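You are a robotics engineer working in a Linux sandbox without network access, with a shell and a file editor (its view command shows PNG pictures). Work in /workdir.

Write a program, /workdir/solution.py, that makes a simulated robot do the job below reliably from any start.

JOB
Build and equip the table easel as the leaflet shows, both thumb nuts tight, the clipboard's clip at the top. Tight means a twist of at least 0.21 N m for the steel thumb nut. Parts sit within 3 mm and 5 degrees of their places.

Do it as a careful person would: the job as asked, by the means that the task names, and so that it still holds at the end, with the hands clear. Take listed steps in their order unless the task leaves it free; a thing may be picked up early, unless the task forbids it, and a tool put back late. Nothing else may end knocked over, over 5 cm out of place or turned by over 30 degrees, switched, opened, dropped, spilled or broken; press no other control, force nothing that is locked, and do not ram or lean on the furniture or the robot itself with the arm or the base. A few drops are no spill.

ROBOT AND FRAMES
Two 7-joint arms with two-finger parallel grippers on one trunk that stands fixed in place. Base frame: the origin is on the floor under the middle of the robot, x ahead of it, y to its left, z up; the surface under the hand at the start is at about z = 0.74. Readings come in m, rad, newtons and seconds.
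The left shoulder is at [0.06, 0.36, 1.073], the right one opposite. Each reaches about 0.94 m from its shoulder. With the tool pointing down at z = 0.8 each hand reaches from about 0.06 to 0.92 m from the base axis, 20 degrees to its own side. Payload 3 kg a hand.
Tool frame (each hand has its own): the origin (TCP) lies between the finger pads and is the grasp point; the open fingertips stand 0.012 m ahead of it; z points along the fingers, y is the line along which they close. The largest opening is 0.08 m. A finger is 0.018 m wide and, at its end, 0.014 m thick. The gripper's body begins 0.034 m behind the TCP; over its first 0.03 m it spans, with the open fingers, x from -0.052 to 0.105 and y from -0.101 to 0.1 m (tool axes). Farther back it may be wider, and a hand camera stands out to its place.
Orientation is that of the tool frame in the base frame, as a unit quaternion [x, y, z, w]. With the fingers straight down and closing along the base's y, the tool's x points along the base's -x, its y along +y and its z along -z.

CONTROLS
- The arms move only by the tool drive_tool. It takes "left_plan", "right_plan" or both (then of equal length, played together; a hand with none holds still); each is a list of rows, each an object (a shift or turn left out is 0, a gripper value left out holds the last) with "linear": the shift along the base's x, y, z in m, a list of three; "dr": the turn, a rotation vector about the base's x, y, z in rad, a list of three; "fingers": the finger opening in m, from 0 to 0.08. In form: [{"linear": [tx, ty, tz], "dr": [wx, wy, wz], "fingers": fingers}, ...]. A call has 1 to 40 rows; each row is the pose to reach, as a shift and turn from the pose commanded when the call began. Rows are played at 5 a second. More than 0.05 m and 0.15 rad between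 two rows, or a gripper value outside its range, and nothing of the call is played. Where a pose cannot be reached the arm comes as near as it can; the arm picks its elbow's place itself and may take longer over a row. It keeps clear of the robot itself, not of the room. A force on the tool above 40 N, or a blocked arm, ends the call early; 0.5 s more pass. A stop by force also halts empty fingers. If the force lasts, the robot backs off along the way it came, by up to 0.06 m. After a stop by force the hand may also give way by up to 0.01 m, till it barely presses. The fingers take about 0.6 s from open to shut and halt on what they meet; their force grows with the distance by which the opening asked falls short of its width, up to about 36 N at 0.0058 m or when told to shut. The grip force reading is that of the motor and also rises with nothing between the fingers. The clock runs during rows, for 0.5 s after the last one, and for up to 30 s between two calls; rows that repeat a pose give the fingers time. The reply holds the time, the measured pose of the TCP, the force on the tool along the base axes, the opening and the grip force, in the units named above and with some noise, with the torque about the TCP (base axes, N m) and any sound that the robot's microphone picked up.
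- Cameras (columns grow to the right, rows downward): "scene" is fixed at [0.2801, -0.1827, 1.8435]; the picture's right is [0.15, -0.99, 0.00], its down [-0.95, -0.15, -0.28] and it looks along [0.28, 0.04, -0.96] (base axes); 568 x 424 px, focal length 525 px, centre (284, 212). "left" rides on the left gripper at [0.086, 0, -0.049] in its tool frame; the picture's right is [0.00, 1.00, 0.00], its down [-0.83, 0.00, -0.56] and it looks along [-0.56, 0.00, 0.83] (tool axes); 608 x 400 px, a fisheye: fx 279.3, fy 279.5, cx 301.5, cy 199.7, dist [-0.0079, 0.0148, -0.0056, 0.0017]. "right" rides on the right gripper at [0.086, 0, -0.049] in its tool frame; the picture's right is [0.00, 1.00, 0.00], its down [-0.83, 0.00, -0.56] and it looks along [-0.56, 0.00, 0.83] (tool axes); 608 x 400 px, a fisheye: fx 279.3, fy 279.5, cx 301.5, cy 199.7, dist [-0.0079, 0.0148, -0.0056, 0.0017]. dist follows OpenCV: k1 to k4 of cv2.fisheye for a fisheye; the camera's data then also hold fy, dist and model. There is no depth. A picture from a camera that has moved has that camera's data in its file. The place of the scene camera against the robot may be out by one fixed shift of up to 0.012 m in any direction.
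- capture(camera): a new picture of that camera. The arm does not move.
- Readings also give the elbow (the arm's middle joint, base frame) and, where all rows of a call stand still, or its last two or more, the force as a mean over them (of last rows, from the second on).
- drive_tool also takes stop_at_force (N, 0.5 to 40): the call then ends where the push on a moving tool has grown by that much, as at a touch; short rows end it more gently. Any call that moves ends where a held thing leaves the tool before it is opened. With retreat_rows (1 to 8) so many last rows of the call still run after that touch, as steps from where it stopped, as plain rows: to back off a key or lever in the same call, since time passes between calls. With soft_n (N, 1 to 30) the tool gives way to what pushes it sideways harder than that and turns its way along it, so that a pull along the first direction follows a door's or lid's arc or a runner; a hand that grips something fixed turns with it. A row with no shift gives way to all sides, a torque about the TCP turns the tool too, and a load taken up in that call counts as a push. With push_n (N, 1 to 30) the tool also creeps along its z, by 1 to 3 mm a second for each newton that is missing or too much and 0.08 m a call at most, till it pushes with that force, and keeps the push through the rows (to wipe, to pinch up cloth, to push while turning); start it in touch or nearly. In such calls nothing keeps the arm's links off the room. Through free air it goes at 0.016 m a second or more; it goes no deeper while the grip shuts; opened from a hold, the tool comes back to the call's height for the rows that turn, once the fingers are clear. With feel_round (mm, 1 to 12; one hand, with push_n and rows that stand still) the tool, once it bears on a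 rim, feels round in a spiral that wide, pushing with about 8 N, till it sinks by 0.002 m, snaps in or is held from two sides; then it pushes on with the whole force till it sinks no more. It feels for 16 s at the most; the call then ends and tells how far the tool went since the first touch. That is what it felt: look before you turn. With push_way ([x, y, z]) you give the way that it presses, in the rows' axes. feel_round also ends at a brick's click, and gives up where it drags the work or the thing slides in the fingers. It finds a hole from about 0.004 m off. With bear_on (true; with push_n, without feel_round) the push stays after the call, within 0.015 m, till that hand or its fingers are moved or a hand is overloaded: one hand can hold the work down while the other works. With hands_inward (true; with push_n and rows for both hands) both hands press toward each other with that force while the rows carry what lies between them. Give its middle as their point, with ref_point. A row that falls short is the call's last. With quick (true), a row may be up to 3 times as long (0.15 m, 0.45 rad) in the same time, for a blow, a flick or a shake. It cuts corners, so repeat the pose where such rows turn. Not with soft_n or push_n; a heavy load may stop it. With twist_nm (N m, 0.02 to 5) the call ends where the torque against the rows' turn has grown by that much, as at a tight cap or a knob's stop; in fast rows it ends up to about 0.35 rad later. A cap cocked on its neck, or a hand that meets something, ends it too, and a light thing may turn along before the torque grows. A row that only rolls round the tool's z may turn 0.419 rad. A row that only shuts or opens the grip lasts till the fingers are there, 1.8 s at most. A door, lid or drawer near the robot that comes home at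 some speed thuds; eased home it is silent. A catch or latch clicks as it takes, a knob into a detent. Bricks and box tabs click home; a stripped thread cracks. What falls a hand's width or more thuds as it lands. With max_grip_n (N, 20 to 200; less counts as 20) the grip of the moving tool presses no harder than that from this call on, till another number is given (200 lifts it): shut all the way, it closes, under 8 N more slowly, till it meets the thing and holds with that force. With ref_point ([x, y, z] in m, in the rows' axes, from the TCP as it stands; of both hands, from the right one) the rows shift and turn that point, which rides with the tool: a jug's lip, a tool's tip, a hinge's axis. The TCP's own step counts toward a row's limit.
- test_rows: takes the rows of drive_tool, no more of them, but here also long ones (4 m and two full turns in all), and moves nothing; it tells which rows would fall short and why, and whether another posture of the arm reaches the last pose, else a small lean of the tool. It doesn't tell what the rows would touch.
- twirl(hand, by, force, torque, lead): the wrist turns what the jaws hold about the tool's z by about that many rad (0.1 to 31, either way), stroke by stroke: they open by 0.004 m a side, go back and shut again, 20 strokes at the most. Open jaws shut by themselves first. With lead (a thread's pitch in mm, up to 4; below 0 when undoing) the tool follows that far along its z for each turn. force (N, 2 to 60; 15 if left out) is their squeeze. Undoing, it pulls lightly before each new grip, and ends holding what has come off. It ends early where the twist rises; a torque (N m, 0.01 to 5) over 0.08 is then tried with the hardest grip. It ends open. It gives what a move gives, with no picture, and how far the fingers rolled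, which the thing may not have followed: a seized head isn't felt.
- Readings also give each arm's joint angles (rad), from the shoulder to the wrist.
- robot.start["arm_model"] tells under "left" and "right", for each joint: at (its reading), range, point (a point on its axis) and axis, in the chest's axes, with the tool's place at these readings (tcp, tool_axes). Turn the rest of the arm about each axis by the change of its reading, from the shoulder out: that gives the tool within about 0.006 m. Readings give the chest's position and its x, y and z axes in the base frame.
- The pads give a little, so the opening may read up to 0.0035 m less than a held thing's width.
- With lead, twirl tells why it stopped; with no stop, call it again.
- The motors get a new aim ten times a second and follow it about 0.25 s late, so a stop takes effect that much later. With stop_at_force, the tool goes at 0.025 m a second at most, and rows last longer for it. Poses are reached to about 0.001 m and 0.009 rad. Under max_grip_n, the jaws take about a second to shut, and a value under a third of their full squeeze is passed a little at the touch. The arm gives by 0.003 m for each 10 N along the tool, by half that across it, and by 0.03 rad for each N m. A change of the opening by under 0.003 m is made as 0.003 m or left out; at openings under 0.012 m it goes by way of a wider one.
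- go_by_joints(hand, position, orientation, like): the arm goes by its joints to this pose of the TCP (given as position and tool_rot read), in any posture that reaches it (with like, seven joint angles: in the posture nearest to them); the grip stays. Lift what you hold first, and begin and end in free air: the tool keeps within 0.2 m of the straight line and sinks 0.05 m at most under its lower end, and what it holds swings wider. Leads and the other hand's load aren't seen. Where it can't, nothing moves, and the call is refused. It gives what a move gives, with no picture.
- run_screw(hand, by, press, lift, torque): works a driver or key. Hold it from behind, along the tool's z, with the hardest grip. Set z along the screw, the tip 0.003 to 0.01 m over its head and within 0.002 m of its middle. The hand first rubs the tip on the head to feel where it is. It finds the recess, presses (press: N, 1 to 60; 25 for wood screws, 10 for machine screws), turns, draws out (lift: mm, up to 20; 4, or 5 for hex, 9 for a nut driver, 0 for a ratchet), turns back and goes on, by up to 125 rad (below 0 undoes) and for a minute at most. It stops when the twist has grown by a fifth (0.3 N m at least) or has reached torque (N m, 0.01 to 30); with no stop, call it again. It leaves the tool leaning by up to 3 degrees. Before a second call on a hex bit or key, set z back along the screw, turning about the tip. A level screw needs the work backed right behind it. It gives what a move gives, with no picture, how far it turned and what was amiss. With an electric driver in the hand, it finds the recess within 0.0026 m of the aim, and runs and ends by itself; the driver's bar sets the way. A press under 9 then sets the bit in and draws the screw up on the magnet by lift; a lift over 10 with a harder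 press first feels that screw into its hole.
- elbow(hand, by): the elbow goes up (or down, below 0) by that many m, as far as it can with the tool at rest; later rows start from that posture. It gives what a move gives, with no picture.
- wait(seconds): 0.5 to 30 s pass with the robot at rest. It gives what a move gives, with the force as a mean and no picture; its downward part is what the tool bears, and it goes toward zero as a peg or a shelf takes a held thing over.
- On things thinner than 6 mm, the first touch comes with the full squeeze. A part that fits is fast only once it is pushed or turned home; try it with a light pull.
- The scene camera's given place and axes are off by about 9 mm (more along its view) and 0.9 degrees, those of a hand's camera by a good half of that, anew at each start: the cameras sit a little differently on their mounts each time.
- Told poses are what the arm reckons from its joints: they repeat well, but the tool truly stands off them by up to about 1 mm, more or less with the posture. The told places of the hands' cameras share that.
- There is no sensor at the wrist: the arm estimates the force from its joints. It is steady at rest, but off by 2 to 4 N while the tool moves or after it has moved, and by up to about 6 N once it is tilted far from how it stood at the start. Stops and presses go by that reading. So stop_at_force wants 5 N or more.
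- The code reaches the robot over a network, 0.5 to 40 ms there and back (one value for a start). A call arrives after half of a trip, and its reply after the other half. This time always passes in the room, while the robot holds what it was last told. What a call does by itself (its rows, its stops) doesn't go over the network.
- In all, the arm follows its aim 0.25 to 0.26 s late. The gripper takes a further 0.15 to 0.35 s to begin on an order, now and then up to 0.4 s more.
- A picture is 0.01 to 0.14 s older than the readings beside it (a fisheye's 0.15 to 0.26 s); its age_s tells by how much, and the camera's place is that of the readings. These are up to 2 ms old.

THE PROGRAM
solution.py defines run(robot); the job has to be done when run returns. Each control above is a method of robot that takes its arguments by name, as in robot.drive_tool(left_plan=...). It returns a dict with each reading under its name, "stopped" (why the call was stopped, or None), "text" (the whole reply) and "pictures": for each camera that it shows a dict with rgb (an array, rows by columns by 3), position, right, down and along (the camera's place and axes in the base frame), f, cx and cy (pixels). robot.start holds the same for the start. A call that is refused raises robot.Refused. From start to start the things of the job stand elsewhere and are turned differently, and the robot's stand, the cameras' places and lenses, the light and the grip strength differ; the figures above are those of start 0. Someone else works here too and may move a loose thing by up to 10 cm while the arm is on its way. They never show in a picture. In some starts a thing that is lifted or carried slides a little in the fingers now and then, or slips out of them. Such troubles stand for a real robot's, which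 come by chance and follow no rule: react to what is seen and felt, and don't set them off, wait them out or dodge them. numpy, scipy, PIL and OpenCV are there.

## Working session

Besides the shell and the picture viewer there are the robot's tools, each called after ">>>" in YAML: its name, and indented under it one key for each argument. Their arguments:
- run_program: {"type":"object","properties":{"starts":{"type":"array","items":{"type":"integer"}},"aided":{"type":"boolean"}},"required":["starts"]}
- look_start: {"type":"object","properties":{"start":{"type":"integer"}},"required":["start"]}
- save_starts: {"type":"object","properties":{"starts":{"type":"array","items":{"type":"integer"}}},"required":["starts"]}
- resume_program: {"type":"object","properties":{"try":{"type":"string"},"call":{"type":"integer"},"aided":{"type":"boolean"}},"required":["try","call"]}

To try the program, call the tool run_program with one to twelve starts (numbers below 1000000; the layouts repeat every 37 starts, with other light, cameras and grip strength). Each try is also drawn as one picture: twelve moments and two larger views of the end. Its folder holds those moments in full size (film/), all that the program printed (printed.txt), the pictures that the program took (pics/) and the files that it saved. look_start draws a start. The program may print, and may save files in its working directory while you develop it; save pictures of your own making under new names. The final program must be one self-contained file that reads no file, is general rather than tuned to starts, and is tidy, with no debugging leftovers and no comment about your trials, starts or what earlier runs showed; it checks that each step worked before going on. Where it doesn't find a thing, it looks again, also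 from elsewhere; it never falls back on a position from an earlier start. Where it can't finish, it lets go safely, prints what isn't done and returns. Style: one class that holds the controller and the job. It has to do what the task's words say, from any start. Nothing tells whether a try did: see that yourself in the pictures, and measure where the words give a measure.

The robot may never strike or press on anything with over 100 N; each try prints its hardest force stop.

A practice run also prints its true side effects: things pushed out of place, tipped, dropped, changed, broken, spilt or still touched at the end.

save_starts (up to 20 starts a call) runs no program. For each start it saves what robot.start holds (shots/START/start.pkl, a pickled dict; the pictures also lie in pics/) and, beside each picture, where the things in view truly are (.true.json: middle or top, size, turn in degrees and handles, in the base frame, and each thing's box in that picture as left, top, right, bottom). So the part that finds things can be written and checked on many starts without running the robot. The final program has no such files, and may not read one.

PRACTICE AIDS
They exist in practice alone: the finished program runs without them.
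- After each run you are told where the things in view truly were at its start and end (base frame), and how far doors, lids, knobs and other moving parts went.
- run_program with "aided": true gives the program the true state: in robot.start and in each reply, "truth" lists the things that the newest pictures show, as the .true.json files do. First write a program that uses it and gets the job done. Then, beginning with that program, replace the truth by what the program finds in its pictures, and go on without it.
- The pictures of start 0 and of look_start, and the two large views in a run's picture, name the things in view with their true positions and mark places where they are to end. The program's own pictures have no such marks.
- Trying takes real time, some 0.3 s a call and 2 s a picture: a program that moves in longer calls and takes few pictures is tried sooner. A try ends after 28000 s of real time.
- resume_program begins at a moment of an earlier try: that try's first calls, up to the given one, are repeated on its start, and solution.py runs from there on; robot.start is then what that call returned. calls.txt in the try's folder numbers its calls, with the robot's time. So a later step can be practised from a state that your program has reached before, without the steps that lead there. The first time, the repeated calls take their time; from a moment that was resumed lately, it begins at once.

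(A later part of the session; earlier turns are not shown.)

```bash
cd /workdir && wc -l src/*.py && cat build.py && cat devfoot.py && cat x1.py && cat ed.py
```

```text
   219 src/a_geom.py
   120 src/b_parts.py
   244 src/c_vision.py
   112 src/c_vision2.py
   128 src/d_arm.py
    87 src/d_grips.py
    45 src/d_stances.py
   347 src/e_control.py
   412 src/f_handle.py
   329 src/g_arrange.py
   133 src/h_job.py
  2176 total
import sys,glob,base64
fs=sorted(glob.glob('/workdir/src/*.py')); src=''
for f in fs:
    t=open(f).read().rstrip()+'\n'
    src+=t if not src else ('\n' if t.startswith('    ') else '\n\n')+t
for f in sys.argv[1:]:
    if f.endswith('.pkl'): src+='\nSTATE=%r\n'%base64.b64encode(open(f,'rb').read()).decode()
    else: src+=open(f).read()
open('/workdir/solution.py','w').write(src); compile(src,'solution.py','exec'); print(src.count('\n'),'lines')

# ================================================================ DEV
import pickle, time, os, traceback, base64
np.set_printoptions(precision=2, suppress=True, linewidth=200)
STATE=None
_out=open('trace.txt','w'); _print=print
def print(*a,**k):
    _print(*a,file=_out,flush=True)
    if str(a[0]).startswith(('not done','The easel','giving')): _print(*a)
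class Recorder:
    def __init__(s, robot, n=0):
        s._r=robot; s.start=robot.start; s.Refused=robot.Refused; s.n=n; s.f=open('log.pkl','wb'); pickle.dump(('start',{},robot.start),s.f); s.last=robot.start; s.truth=robot.start.get('truth')
    def __getattr__(s, name):
        def call(**kw):
            s.n+=1
            r=getattr(s._r,name)(**kw); pickle.dump((name,kw,r),s.f); s.f.flush()
            if 'left_position' in r: s.last=r
            if r.get('pictures') and r.get('truth'): s.truth=r['truth']
            if (r.get('stopped') and not kw.get('stop_at_force')) or any('out of reach' in k for k in r): print(f'   [{s.n}] {name} stopped:',(r.get('stopped') or 'REACH')[:110])
            snd=[(k,v) for k,v in r.items() if 'sound' in k or 'heard' in k]
            if snd: print(f'   [{s.n}] SOUND',snd)
            return r
        return call
def mm(T): return np.r_[T[:3,3]*1000, untwist(T)[3:]/DEG].round(2)
def six(v): return np.r_[v[:3]*1000,v[3:]/DEG].round(2)
def draw(view,items,scale=2,gain=1.2):
    im=cv2.resize(np.clip(view.image[...,::-1]*gain,0,255).astype(np.uint8),None,fx=scale,fy=scale,interpolation=cv2.INTER_CUBIC)
    for edges,col in items:
        for u in project(view,edges[:,:3]):
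            cv2.circle(im,tuple(int(round(((x+0.5)*scale-0.5)*16)) for x in u),12,col,-1,cv2.LINE_AA,4)
    return np.ascontiguousarray(im[::-1,::-1])
DEVNAMES={'washer':'washer','nut':'nut','peg':'peg','tape':'tape','yellow':'yellow cup','blue':'blue cup'}
class Dev(EaselJob):
    def __init__(s,robot):
        if STATE:
            n,d=pickle.loads(base64.b64decode(STATE)); s.astray=[]; s.searched=[]; s.__dict__.update(d); s.restored=s.restored if isinstance(s.restored,list) else []; s.robot=Recorder(robot,n); s.relink(); [setattr(a,"aimed",getattr(a,"aimed",a.tool)) for a in s.arms]
        else: super().__init__(Recorder(robot))
    def relink(s):
        for t in s.things:
            if t.joint: t.joint=next(j for j in JOINTS if j.name==t.joint.name)
    def save(s,tag):
        pickle.dump((s.robot.n,{k:v for k,v in s.__dict__.items() if k not in('robot',)}),open(f'state_{s.robot.n}.pkl','wb')); print(f'== [{s.robot.n}] t={s.robot.last.get("time_s",0):.0f} cpu={time.process_time():.0f}',tag)
    def look(s,arm):
        v=super().look(arm); v.n=s.robot.n; v.items=[]
        pickle.dump(Record(**{**vars(v),'image':None}),open(f'view_{v.n}.pkl','wb'))
        return v
    def trace(s,tag,*a):
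        if a and isinstance(a[0],Record):
            view,model,found,prior,others=a
            print(f'   [{view.n}] {tag:9s} sup {found.support:.2f} n {found.count:.0f} d',mm(inv(prior)@found.T),'doubt',six(found.doubt)[:3])
            view.items.append((visible_edges(view,model,found.T,others),[(0,0,255),(0,255,0),(255,255,0),(255,0,255)][len(view.items)%4]))
            pickle.dump(Record(**{**vars(view),'image':None}),open(f'view_{view.n}.pkl','wb'))
        elif tag=='DONE':
            if not hasattr(s,'saved'): s.saved=set()
            if a[0] in s.saved or not s.mounted(a[0]): return
            s.saved.add(a[0]); t=s.mounted(a[0])[0]; s.save(a[0]+' '+s.versus(t))
        elif tag=='found': print(f'   [{s.robot.n}] found',*a,s.versus(Record(kind=a[0],T=s.stand@pose(a[1][:3]/1000)@turn(*a[1][3:]*DEG))))
        elif tag=='shelve': print(f'   [{s.robot.n}]',tag,*a[:4])
        else: print(f'   [{s.robot.n}]',tag,*[six(x) if isinstance(x,np.ndarray) and x.shape==(6,) and tag in('error','after','seated','sits','step','felt') else x for x in a])
    def from_truth(s):
        for t in s.robot.start['truth']:
            for k,kind in DEVNAMES.items():
                if k in t['name']:
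                    c=np.array(t['centre']); l=apply(inv(s.stand),c)
                    R=turn(y=-t['tilt']*DEG) if l[0]<-0.205 or t['tilt']>80 else turn(x=-t['tilt']*DEG)
                    s.things.append(Record(kind=kind,T=pose(c)@R@pose(-middle_of(kind)),seat=None, joint=None))
    def versus(s,t):
        c=apply(t.T,middle_of(t.kind)); xs=[x for x in s.robot.truth or [] if t.kind.split()[0] in x['name']]
        if not xs: return ''
        x=min(xs,key=lambda x:norm(x['centre']-c)); return f"TRUE d={((c-x['centre'])*1000).round(1)} tilt {x['tilt']} vs {angle_between(t.T[:3,2],UP)/DEG:.0f}"
    def find_missing(s):
        m=s.missing(); super().find_missing()
        if m: s.save('found')
    def recover(s):
        print(f'   [{s.robot.n}] recover'); super().recover()
    def slide_plate(s,*a):
        super().slide_plate(*a); s.save('slid')
def run(robot):
    Dev(robot).run()
def _p(f): return '/workdir/src/'+f+('' if f.endswith('.py') else '.py')
def sub(f,a,b):
    s=open(_p(f)).read(); assert s.count(a)==1,(f,s.count(a),a); open(_p(f),'w').write(s.replace(a,b))
def swap(f,start,end,new):
    s=open(_p(f)).read(); a=s.index(start); b=s.index(end,a+1) if end else len(s)
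    open(_p(f),'w').write(s[:a]+new+s[b:])
```

```bash
cd /workdir && cat src/f_handle.py
```

```text
    # ------------------------------------------------------------ planning

    def jaws_for(self, arm, T, width, solids):
        """The widest useful opening with which the hand can come in to a grip, even a little too low; or None."""
        def free(spare, low=0.0):
            return all(leeway(arm, shift(z=-low) @ T @ shift(z=-back), width + spare, solids) >= 0 for back in (0, 0.012, 0.03))

        if not free(4 * MM):
            return None
        lows = (0, 2.5 * MM) if free(4 * MM, 2.5 * MM) else (0,)
        return width + next((spare for spare in (16 * MM, 10 * MM, 6 * MM) if all(free(spare, low) for low in lows)), 4 * MM)

    def plan(self, thing, goal, start=None, arms=None, without=()):
        """The easiest way for one hand to take a thing and set it down at a goal, or None.

        With a start the thing is taken as lying there.  If it is in a hand, that grip is kept.
        A peg is held so that the camera looks down on its hole.
        """
        holder = next((arm for arm in self.arms if arm.load is thing and start is None), None)
        table = [Record(T=inv(thing.in_hand), width=holder.opening, cost=0)] if holder else GRIPS[thing.kind]
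        if thing.kind == "peg" and goal[2, 2] > 0.9:
            table = [grip for grip in table if apply(grip.T, CAMERA)[2] > 25 * MM]
        if not table:
            return None
        poses = np.array([thing.T if start is None else start] + [goal @ S for S in alike(thing.kind)])
        tools = shift(z=1.5 * MM if holder else 0) @ poses[:, None] @ np.array([grip.T for grip in table])
        slant = np.arccos(-tools[..., 2, 2].clip(-1, 1))
        solids, options, known = self.solids(thing, *without), [], {}
        for arm in [holder] if holder else arms or self.arms:
            effort = strain(arm, tools) + strain(arm, shift(z=0.04) @ tools) + np.where(slant < 69 * DEG, 0.5 * slant ** 2, np.inf)
            total = effort[1:] + (0.1 * norm(tools[1:] - tools[0], axis=(2, 3)) if holder else effort[0])
            total += np.array([grip.cost for grip in table]) + 0.1 * arm.parked
            options += [(total[i, g], arm, i + 1, g) for i, g in np.argwhere(np.isfinite(total))]

        def jaws(arm, i, g):
            key = arm.name, (tools[i, g].round(5) + 0.0).tobytes()
            if key not in known:
                around = solids + moved(poses[i], SHAPES[thing.kind].solids) * (not holder)
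                known[key] = self.jaws_for(arm, tools[i, g], table[g].width, around)
            return known[key]

        for cost, arm, i, g in sorted(options, key=lambda option: option[0]):
            opening = holder.opening if holder else jaws(arm, 0, g)
            if opening and jaws(arm, i, g):
                return Record(cost=cost, thing=thing, arm=arm, grip=table[g], goal=poses[i], jaws=opening, release=jaws(arm, i, g))
        return None

    # ------------------------------------------------------------ measuring

    def in_view(self, *without):
        """All that can hide something from a camera."""
        held = [arm.load for arm in self.arms if arm.load and not any(arm.load is thing for thing in without)]
        return self.solids(*without) + [s for thing in held for s in moved(thing.T, SHAPES[thing.kind].solids)]

    def mounted(self, *names):
        """The parts that are in their joints: all, or those of the joints named."""
        return [thing for thing in self.things if thing.joint and (not names or thing.joint.name in names)]

    def doubt_all(self):
        """Marks for a check all parts that merely lie on the easel and aren't covered by the clipboard."""
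        covered = ("middle slat", "top slat") if self.mounted("clipboard") else ()
        self.doubted = [thing for thing in self.mounted() if thing.joint.hosts and thing.joint.name not in covered]

    def set_plate(self, T):
        self.plate = T
        for thing in self.things:
            if thing.seat is not None:
                thing.T = T @ thing.seat

    def measure_easel(self, view, span=0.015):
        """Corrects the pose of the plate with all that is on it, if the view shows enough of them.

        If it has been pushed it is looked for within the span.
        """
        parts = self.mounted()
        easel = joined((np.eye(4), PLATE), *((thing.seat, SHAPES[thing.kind]) for thing in parts))
        others = [s for s in self.in_view(*parts) if min(norm(s.middle - apply(self.plate, own.middle)) for own in PLATE.solids) > 1e-6]
        if len(visible_edges(view, easel, self.plate, others)) < 120:
            return
        flat, spread = shift(z=self.stand[2, 3] - self.plate[2, 3]) @ levelled(self.plate), (2, 2, 0.8, 0.2, 0.2, 0.7)
        found = fit([view], easel, self.plate, spread, others, (6, 4, 2.5, 1.5), prior=flat)
        if found.support < 0.62:
            pivot = view.tool[:3, 3] if span < 0.02 else flat[:3, 3]
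            poses = [about(pivot, turn(z=a)) @ flat for a in steps(10 + 100 * span, 1) * DEG]
            poses = search([view], easel, poses, grid(*[steps(span, max(1.5 * MM, span / 24))] * 2, [0]), others, 2)
            found = max(found, best_fit([view], easel, poses, spread, others, (5, 3, 2, 1.5)), key=lambda result: result.support)
        self.trace("easel", view, easel, found, self.plate, others)
        if found.support < 0.43:
            self.astray.append(view.T[:3, 2])
            raise RuntimeError("the easel isn't seen where it was")
        if self.plate_offset(found.T) > 0.015:
            self.doubt_all()
        self.astray = []
        self.set_plate(found.T)

    def measure_load(self, arm, view, fresh=False):
        """Corrects the pose of a held part.

        One picture can't tell a shift sideways from one downward.  A part that is fresh in the fingers may be
        a little off sideways; else it is taken to have sunk between the pads, unless many edges plainly say otherwise.
        """
        thing = arm.load
        frame = arm.tool @ turn(y=np.arctan2(-arm.tool[2, 0], -arm.tool[2, 2]))
        model, others = joined((inv(frame) @ thing.T, SHAPES[thing.kind])), self.in_view(thing)
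        caught, sunk, loose = (0.6, 0.15, 0.12, 0.25, 0.35, 0.3), (0.15, 0.15, 1, 0.25, 0.35, 0.3), (2, 0.5, 1, 0.5, 3, 0.5)
        for spread in [caught] * fresh + [sunk]:
            found = fit([view], model, frame, spread, others, (4, 2.5, 1.5))
            if norm((found.T - frame)[:3, 3]) < 1.3 * MM:
                break
        down = grid([0], [0], np.arange(0.001, 0.012, 0.0005))
        anywhere = grid(steps(0.016, 0.001), [0], np.arange(-0.004, 0.016, 0.001))
        doubtful = found.support < 0.8 or norm((found.T - frame)[:3, 3]) > 0.9 * MM
        for angles, shifts, spread, reach, misses in (([0], down, sunk, 3, 6), ([0], np.zeros((1, 3)), loose, 6, 10),
                                                      (steps(30, 3) * DEG, anywhere, loose, 3, 10)):
            if doubtful and (found.misses >= misses or found.support < 0.5):
                poses = search([view], model, [frame @ turn(y=a) for a in angles], shifts @ frame[:3, :3].T, others, keep=5)
                slid = best_fit([view], model, poses, spread, others, (reach, 4, 2.5, 1.5))
                found = slid if slid.support > found.support + 0.06 and slid.count > max(found.count, 12) else found
        self.trace("load", view, model, found, frame, others)
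        if found.support < 0.5:
            raise RuntimeError(f"the {thing.kind} isn't seen in the hand")
        thing.T = found.T @ inv(frame) @ thing.T
        thing.in_hand = inv(arm.tool) @ thing.T

    def measure_thing(self, thing, views, spread=(3, 3, 0.7, 0.7, 0.7, 2), reaches=(6, 4, 2.5, 1.5), least=0.6):
        """Corrects the pose of a thing.  Tells whether it was seen."""
        found = fit(views, SHAPES[thing.kind], thing.T, spread, self.in_view(thing), reaches)
        self.trace(thing.kind, views[0], SHAPES[thing.kind], found, thing.T, self.in_view(thing))
        if found.support > least:
            thing.T = found.T
        return found.support > least

    def check_place(self, thing, arm):
        """Makes sure that a loose thing lies where it is thought to be; else it counts as lost."""
        if not self.measure_thing(thing, [self.look(arm)]):
            self.forget(thing)
            raise RuntimeError(f"the {thing.kind} isn't where it was")
        self.lay(thing, thing.T)

    def seat_of(self, joint, like=None):
        """Where a joint's part belongs, given where its hosts are; of the equal poses the one most like that given."""
        seat = self.plate @ joint.seat
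        hosts = self.mounted(*joint.hosts) if joint.hosts else []
        if hosts:
            offsets, pins = [], []
            for host in hosts:
                nominal = min((self.plate @ host.joint.seat @ S for S in alike(host.kind)), key=lambda T: norm(T - host.T))
                pins.append((0, host.joint.seat[1, 3], 0))
                offsets.append(apply(inv(seat) @ host.T @ inv(nominal) @ seat, pins[-1]) - pins[-1])
            yaw = (offsets[-1][0] - offsets[0][0]) / (pins[0][1] - pins[-1][1]) if len(hosts) > 1 else 0
            seat = seat @ pose(np.mean(offsets, 0)) @ turn(z=yaw)
        if like is not None and joint.kind in ROUND:
            return seat @ turn(z=yaw_of(inv(seat) @ like))
        return seat if like is None else min((seat @ S for S in alike(joint.kind)), key=lambda T: norm(T - like))

    def measure_seat(self, joint, view):
        """Corrects the poses of the easel and of the parts that carry a joint."""
        self.measure_easel(view)
        for host in self.mounted(*joint.hosts) if joint.hosts else []:
            if self.measure_thing(host, [view], (0.6, 0.6, 0.3, 0.5, 0.2, 0.3), (4, 2.5, 1.5), 0.48):
                host.seat = inv(self.plate) @ host.T
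            elif joint.kind == "peg":
                self.doubted.append(host)
                raise RuntimeError(f"the {host.joint.name} isn't seen in its place")

    def measure_joint(self, joint, arm):
        """Measures the held part and, unless that hides it, its seat in the same picture.  Gives the seat."""
        view = self.look(arm)
        if joint.kind != "clipboard":
            self.measure_seat(joint, view)
        self.measure_load(arm, view)
        return self.seat_of(joint, arm.load.T)

    def misfit(self, thing, joint):
        """How far a part is from its seat, as a share of what is allowed."""
        error = untwist(inv(self.seat_of(joint, thing.T)) @ thing.T)
        self.trace("sits", error)
        if joint.kind == "nut":
            error[2] = max(0, error[2] - 3.5 * MM) if error[2] > 0 else min(0, error[2] + joint.seat[2, 3] - NUT_SEAT)
        return max(norm(error[:3]) / (2.4 * MM), norm(error[3:]) / (4 * DEG))

    def sits_well(self, thing, joint, views):
        """Whether the views show a part in its joint."""
        spread = (1, 1, 1, 1, 1, 1) if len(views) == 1 else (2, 2, 2, 3, 3, 2)
        return self.measure_thing(thing, views, spread) and self.misfit(thing, joint) < 1

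    def verify(self, thing, joint, views):
        """Checks that a part is in its joint, with up to two closer looks; else it counts as lost, with all that it carries."""
        expected = thing.T
        for looks in range(3):
            if views and self.sits_well(thing, joint, views):
                seat = inv(self.plate) @ self.seat_of(joint, thing.T)
                thing.joint, thing.seat = joint, thing.seat if joint.name in self.tight else seat
                return self.set_plate(self.plate)
            if looks < 2:
                thing.T, reach = expected, 0.16 if thing.kind in ROUND else 0.24
                views = [self.look_at(apply(expected, middle_of(thing.kind)), reach, unlike=[view.T[:3, 2] for view in views])] + views[:looks]
                self.measure_easel(views[0])
        for other in [thing] + [other for other in self.mounted() if joint.name in other.joint.hosts]:
            self.forget(other)
        raise RuntimeError(f"the {joint.name} doesn't sit in its place")

    def trace(self, *items):
        pass

    # ------------------------------------------------------------ handling

    def creep(self, arm, goal, force=6, stride=1.5 * MM):
        """Goes slowly to a pose.  Tells whether something stopped the hand."""
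        return bool(self.go(arm, goal, stride=stride, rest=2, stop_at_force=force))

    def pick(self, plan):
        arm, grip, thing = plan.arm, plan.grip, plan.thing
        self.travel(arm, thing.T @ grip.T @ shift(z=-0.035), plan.jaws)
        self.check_place(thing, arm)
        goal = thing.T @ grip.T
        self.go(arm, goal @ shift(z=-0.028), rest=1)
        if self.creep(arm, goal, 8, 5 * MM) and norm((arm.tool - goal)[:3, 3]) > 2 * MM:
            self.go(arm, arm.tool @ shift(z=-0.035), stride=0.012)
            self.forget(thing)
            raise RuntimeError(f"the hand met something at the {thing.kind}")
        self.set_fingers(arm, 0, max_grip_n=grip.force)
        if not -4.5 * MM < arm.opening - grip.width < 3 * MM:
            self.release(arm, plan.jaws)
            self.forget(thing)
            raise RuntimeError(f"the {thing.kind} wasn't caught")
        thing.in_hand = inv(arm.tool) @ thing.T
        thing.in_hand[1, 3] = inv(grip.T)[1, 3]
        arm.load, thing.seat, thing.width, thing.tries = thing, None, arm.opening, 0
        out = thing.T[:3, 2] if thing.T[2, 2] > 0.9 else UP
        self.go(arm, pose(0.018 * out) @ arm.tool, stride=6 * MM, rest=3)
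        self.measure_load(arm, self.look(arm), fresh=True)

    def aim(self, arm, goal):
        """The tool's pose that puts its load at a goal."""
        return goal @ inv(arm.load.in_hand)

    def release(self, arm, opening):
        arm.load = None
        self.set_fingers(arm, opening)
        self.go(arm, arm.tool @ shift(z=-0.035), stride=0.012, rest=3)

    def set_down(self, plan):
        """Takes a thing to a free spot.  If it is let go at a tilt it has to be found anew."""
        arm, thing = plan.arm, plan.thing
        if not arm.load:
            self.pick(plan)
            plan = self.plan(thing, plan.goal) or plan
        self.travel(arm, self.aim(arm, shift(z=0.016) @ plan.goal))
        self.measure_load(arm, self.look(arm))
        self.go(arm, self.aim(arm, shift(z=0.008) @ plan.goal), stride=5 * MM, rest=1)
        self.creep(arm, self.aim(arm, shift(z=-0.5 * MM) @ plan.goal))
        self.release(arm, plan.release)
        self.lay(thing, plan.goal)
        if plan.goal[2, 2] < 0.99:
            self.forget(thing)
        else:
            self.check_place(thing, arm)

    def hover(self, joint, arm, above):
        """Brings the held part to a pose given in its seat's frame, measuring both anew after each move.  Gives the seat."""
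        for _ in range(5):
            seat = self.measure_joint(joint, arm)
            error = untwist(inv(seat @ above) @ arm.load.T)
            self.trace("error", error)
            if norm(error[:2]) < 0.55 * MM and norm(error[3:]) < 0.7 * DEG and -1.5 * MM < error[2] < 4 * MM:
                break
            if norm(error[3:]) > 5 * DEG and not self.plan(arm.load, seat):
                raise RuntimeError(f"the {joint.kind} has turned in the fingers")
            self.go(arm, self.aim(arm, seat @ above), stride=5 * MM, rest=3)
        return seat

    def press_in(self, joint, arm, seat):
        """Lowers the held part into its seat; where it catches on the rim it is felt in."""
        for force in (6, 9):
            self.creep(arm, self.aim(arm, seat @ shift(z=-MM)), force)
            self.trace("after", untwist(inv(seat) @ arm.load.T), arm.force)
            if (inv(seat) @ arm.load.T)[2, 3] < 1.8 * MM:
                return
        self.drive(arm, [arm.aimed] * 2, push_n=8, push_way=(-seat[:3, 2]).tolist(), feel_round=3)
        self.trace("felt", untwist(inv(seat) @ arm.load.T), self.robot.last["text"][-300:], arm.force)

    def ease_in(self, joint, arm, seat):
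        """Lowers a peg step by step, as the slat's free end bears no force.  Gives up as soon as the hand lags or the slat tips."""
        slat = self.mounted(*joint.hosts)[0]
        fulcrum = seat @ place(0, -np.sign(joint.seat[1, 3]) * 31, -1)
        model, supports = joined((inv(fulcrum) @ slat.T, SHAPES[slat.kind])), []
        for depth in np.array([-0.6, 0.4, 1.4, 2.4, 3.6, 4.9, 6.2, 7.4, 8.4]) * MM:
            self.go(arm, self.aim(arm, seat @ shift(z=joint.entry - depth)), stride=1.5 * MM, rest=3)
            view, others = self.look(arm), self.in_view(slat)
            found = best_fit([view], model, [fulcrum @ turn(x=a) for a in steps(3, 1.5) * DEG], (0.5, 0.5, 0.15, 2, 0.2, 0.3), others)
            self.trace("tip", view, model, found, fulcrum, others)
            self.trace("step", untwist(inv(seat) @ arm.load.T), arm.force)
            supports.append(found.support)
            lags = depth < 8 * MM and (inv(seat) @ arm.load.T)[2, 3] > joint.entry - depth + MM
            if lags or found.support < max(0.4, supports[0] - 0.22) or abs(untwist(inv(fulcrum) @ found.T)[3]) > 1.3 * DEG:
                self.go(arm, pose((depth + 4 * MM) * seat[:3, 2]) @ arm.tool, stride=MM, rest=3)
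                return False
        return True

    def insert(self, joint, plan):
        """Puts the held part into its seat.

        Further tries with a peg are shifted along the line of sight, where the picture tells least.
        The clipboard comes down a little short of the lip and is slid against it.
        """
        arm, thing = plan.arm, plan.thing
        aside = shift(x=2.5 * MM if joint.kind == "clipboard" else 0)
        above = aside @ shift(z=joint.entry + 4 * MM)
        self.travel(arm, self.aim(arm, plan.goal @ above @ shift(z=3 * MM)))
        for offset in np.array([0, 0, 1, -1, 2, -2]) * MM:
            seat = self.hover(joint, arm, above)
            if joint.kind == "peg":
                if self.ease_in(joint, arm, pose(offset * np.cross(arm.tool[:3, 1], -seat[:3, 2])) @ seat):
                    return seat
                continue
            self.press_in(joint, arm, seat @ aside)
            if joint.kind == "clipboard":
                self.go(arm, self.aim(arm, seat @ shift(x=-0.5 * MM)), stride=MM)
            seat = self.measure_joint(joint, arm)
            error = untwist(inv(seat) @ thing.T)
            self.trace("seated", error)
            if error[2] < (3.5 if joint.kind == "nut" else 2.2) * MM and norm(error[:2]) < 2.5 * MM and norm(error[3:]) < 3 * DEG:
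                return seat
            self.go(arm, self.aim(arm, seat @ above @ shift(*error[:2], 2 * MM)), stride=4 * MM, rest=3)
        raise RuntimeError(f"the {joint.name} didn't go into its seat")

    def mount(self, joint, plan):
        """Puts a part into its joint and checks that it sits there."""
        arm, thing = plan.arm, plan.thing
        if not arm.load:
            if joint.kind == "clipboard":
                self.travel(arm, plan.goal @ plan.grip.T @ shift(z=-0.05), OPEN)
                view = self.look(arm)
                self.measure_seat(joint, view)
                for part in self.mounted():
                    if part.joint.hosts:
                        self.verify(part, part.joint, [view])
            self.pick(plan)
            plan = self.plan(thing, self.seat_of(joint))
            if not plan:
                raise RuntimeError(f"the {thing.kind} doesn't lie well in the fingers")
        seat = self.insert(joint, plan)
        self.release(arm, plan.release)
        self.lay(thing, seat)
        views = [] if joint.kind == "clipboard" else [self.look(arm)]
        for view in views:
            self.measure_easel(view)
        self.verify(thing, joint, views)
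        for slat in self.mounted(*joint.hosts) if joint.kind == "peg" else []:
            self.verify(slat, slat.joint, views)

    # ------------------------------------------------------------ the nuts

    def stroke(self, arm, axis, solids):
        """The best run of tool poses, in the frame of a nut on an axis, through which a hand can turn it clockwise."""
        best = None
        for lean in (0, 5, -5, 10, -10):
            tools = np.array([place(yaw=-a) @ shift(z=NUT_GRIP) @ turn(y=lean * DEG) @ DOWN for a in np.arange(0, 720, 7.5)])
            effort = strain(arm, axis @ tools)
            able = [np.isfinite(e) and leeway(arm, axis @ T, 36 * MM, solids) >= -MM for e, T in zip(effort[:48], tools)] * 2
            for first in range(48):
                count = (able[first:first + 23] + [False]).index(False)
                if count >= 8:
                    cost = 30 / count + effort[first:first + count].mean() + (lean / 7) ** 2
                    if not best or cost < best.cost:
                        best = Record(cost=cost, arm=arm, tools=tools[first:first + count])
        return best

    def tighten(self, nut):
        """Runs a nut down its stud stroke by stroke.

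        It is tight once it stands on its washer and three strokes in a row have at once met a twist well
        above the one asked for, with a harder one to follow, or once the pads have slipped round it for two turns.
        """
        stud = nut.joint.seat[:2, 3]
        plans = [self.stroke(arm, self.plate @ shift(*stud, NUT_SEAT), self.solids(nut)) for arm in self.arms]
        if not any(plans):
            raise RuntimeError(f"no hand can turn the {nut.joint.name}")
        plan = min(filter(None, plans), key=lambda plan: plan.cost)
        arm, height, firm, slipped, axis = plan.arm, nut.seat[2, 3], 0, 0.0, None
        self.trace("stroke", arm.name, len(plan.tools), mm(plan.tools[0] @ DOWN))
        self.travel(arm, self.plate @ shift(*stud, height + 0.02) @ plan.tools[0], 36 * MM)
        for _ in range(70):
            view = self.look(arm)
            self.measure_easel(view)
            if not self.measure_thing(nut, [view], (0.3, 0.3, 0.7 if axis is not None else 2, 0.1, 0.1, 0), (5, 3, 2, 1.5)):
                self.release(arm, 36 * MM)
                self.doubted.append(nut)
                raise RuntimeError(f"the {nut.joint.name} isn't seen on its stud")
            height = np.clip((inv(self.plate) @ nut.T)[2, 3], NUT_SEAT, STUD_TOP * MM)
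            nut.seat = shift(*stud, height)
            if height < NUT_SEAT + 1.5 * MM and (firm > 3 or slipped > 4 * np.pi):
                break
            if axis is None or norm(apply(self.plate, (*stud, 0))[:2] - axis[:2, 3]) > 2 * MM:
                axis = self.plate @ shift(*stud) if axis is None else pose(apply(self.plate, (*stud, 0)), axis[:3, :3])
                self.go(arm, axis @ shift(z=height) @ plan.tools[0], stride=5 * MM)
            self.set_fingers(arm, 0, max_grip_n=200)
            start = heading_of(arm, arm.tool)
            rows = [axis @ shift(z=max(NUT_SEAT, height - 0.5 * MM) - 0.02 * i * PITCH) @ T for i, T in enumerate(plan.tools[1:])]
            stopped = self.drive(arm, rows[:7] if firm else rows, twist_nm=(0.3, 0.3, 0.42, 0.55)[firm % 4])
            turned = start - heading_of(arm, arm.tool)
            self.trace("turned", round(turned, 2), round(height / MM, 1), arm.moment[2], bool(stopped), firm, round(slipped, 1))
            firm = firm % 4 + 1 if firm == 3 or stopped and turned < 0.8 else 0
            slipped += turned * (height < NUT_SEAT + 0.7 * MM)
            self.drive(arm, [arm.aimed] * 2, 36 * MM)
            nut.seat = shift(*stud, max(NUT_SEAT, height - PITCH * turned / (2 * np.pi)))
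            self.go(arm, axis @ shift(z=nut.seat[2, 3]) @ plan.tools[0], rest=3)
        else:
            raise RuntimeError(f"the {nut.joint.name} didn't get tight")
        self.tight.add(nut.joint.name)
        self.go(arm, shift(z=0.03) @ arm.tool, stride=0.01, rest=3)
```

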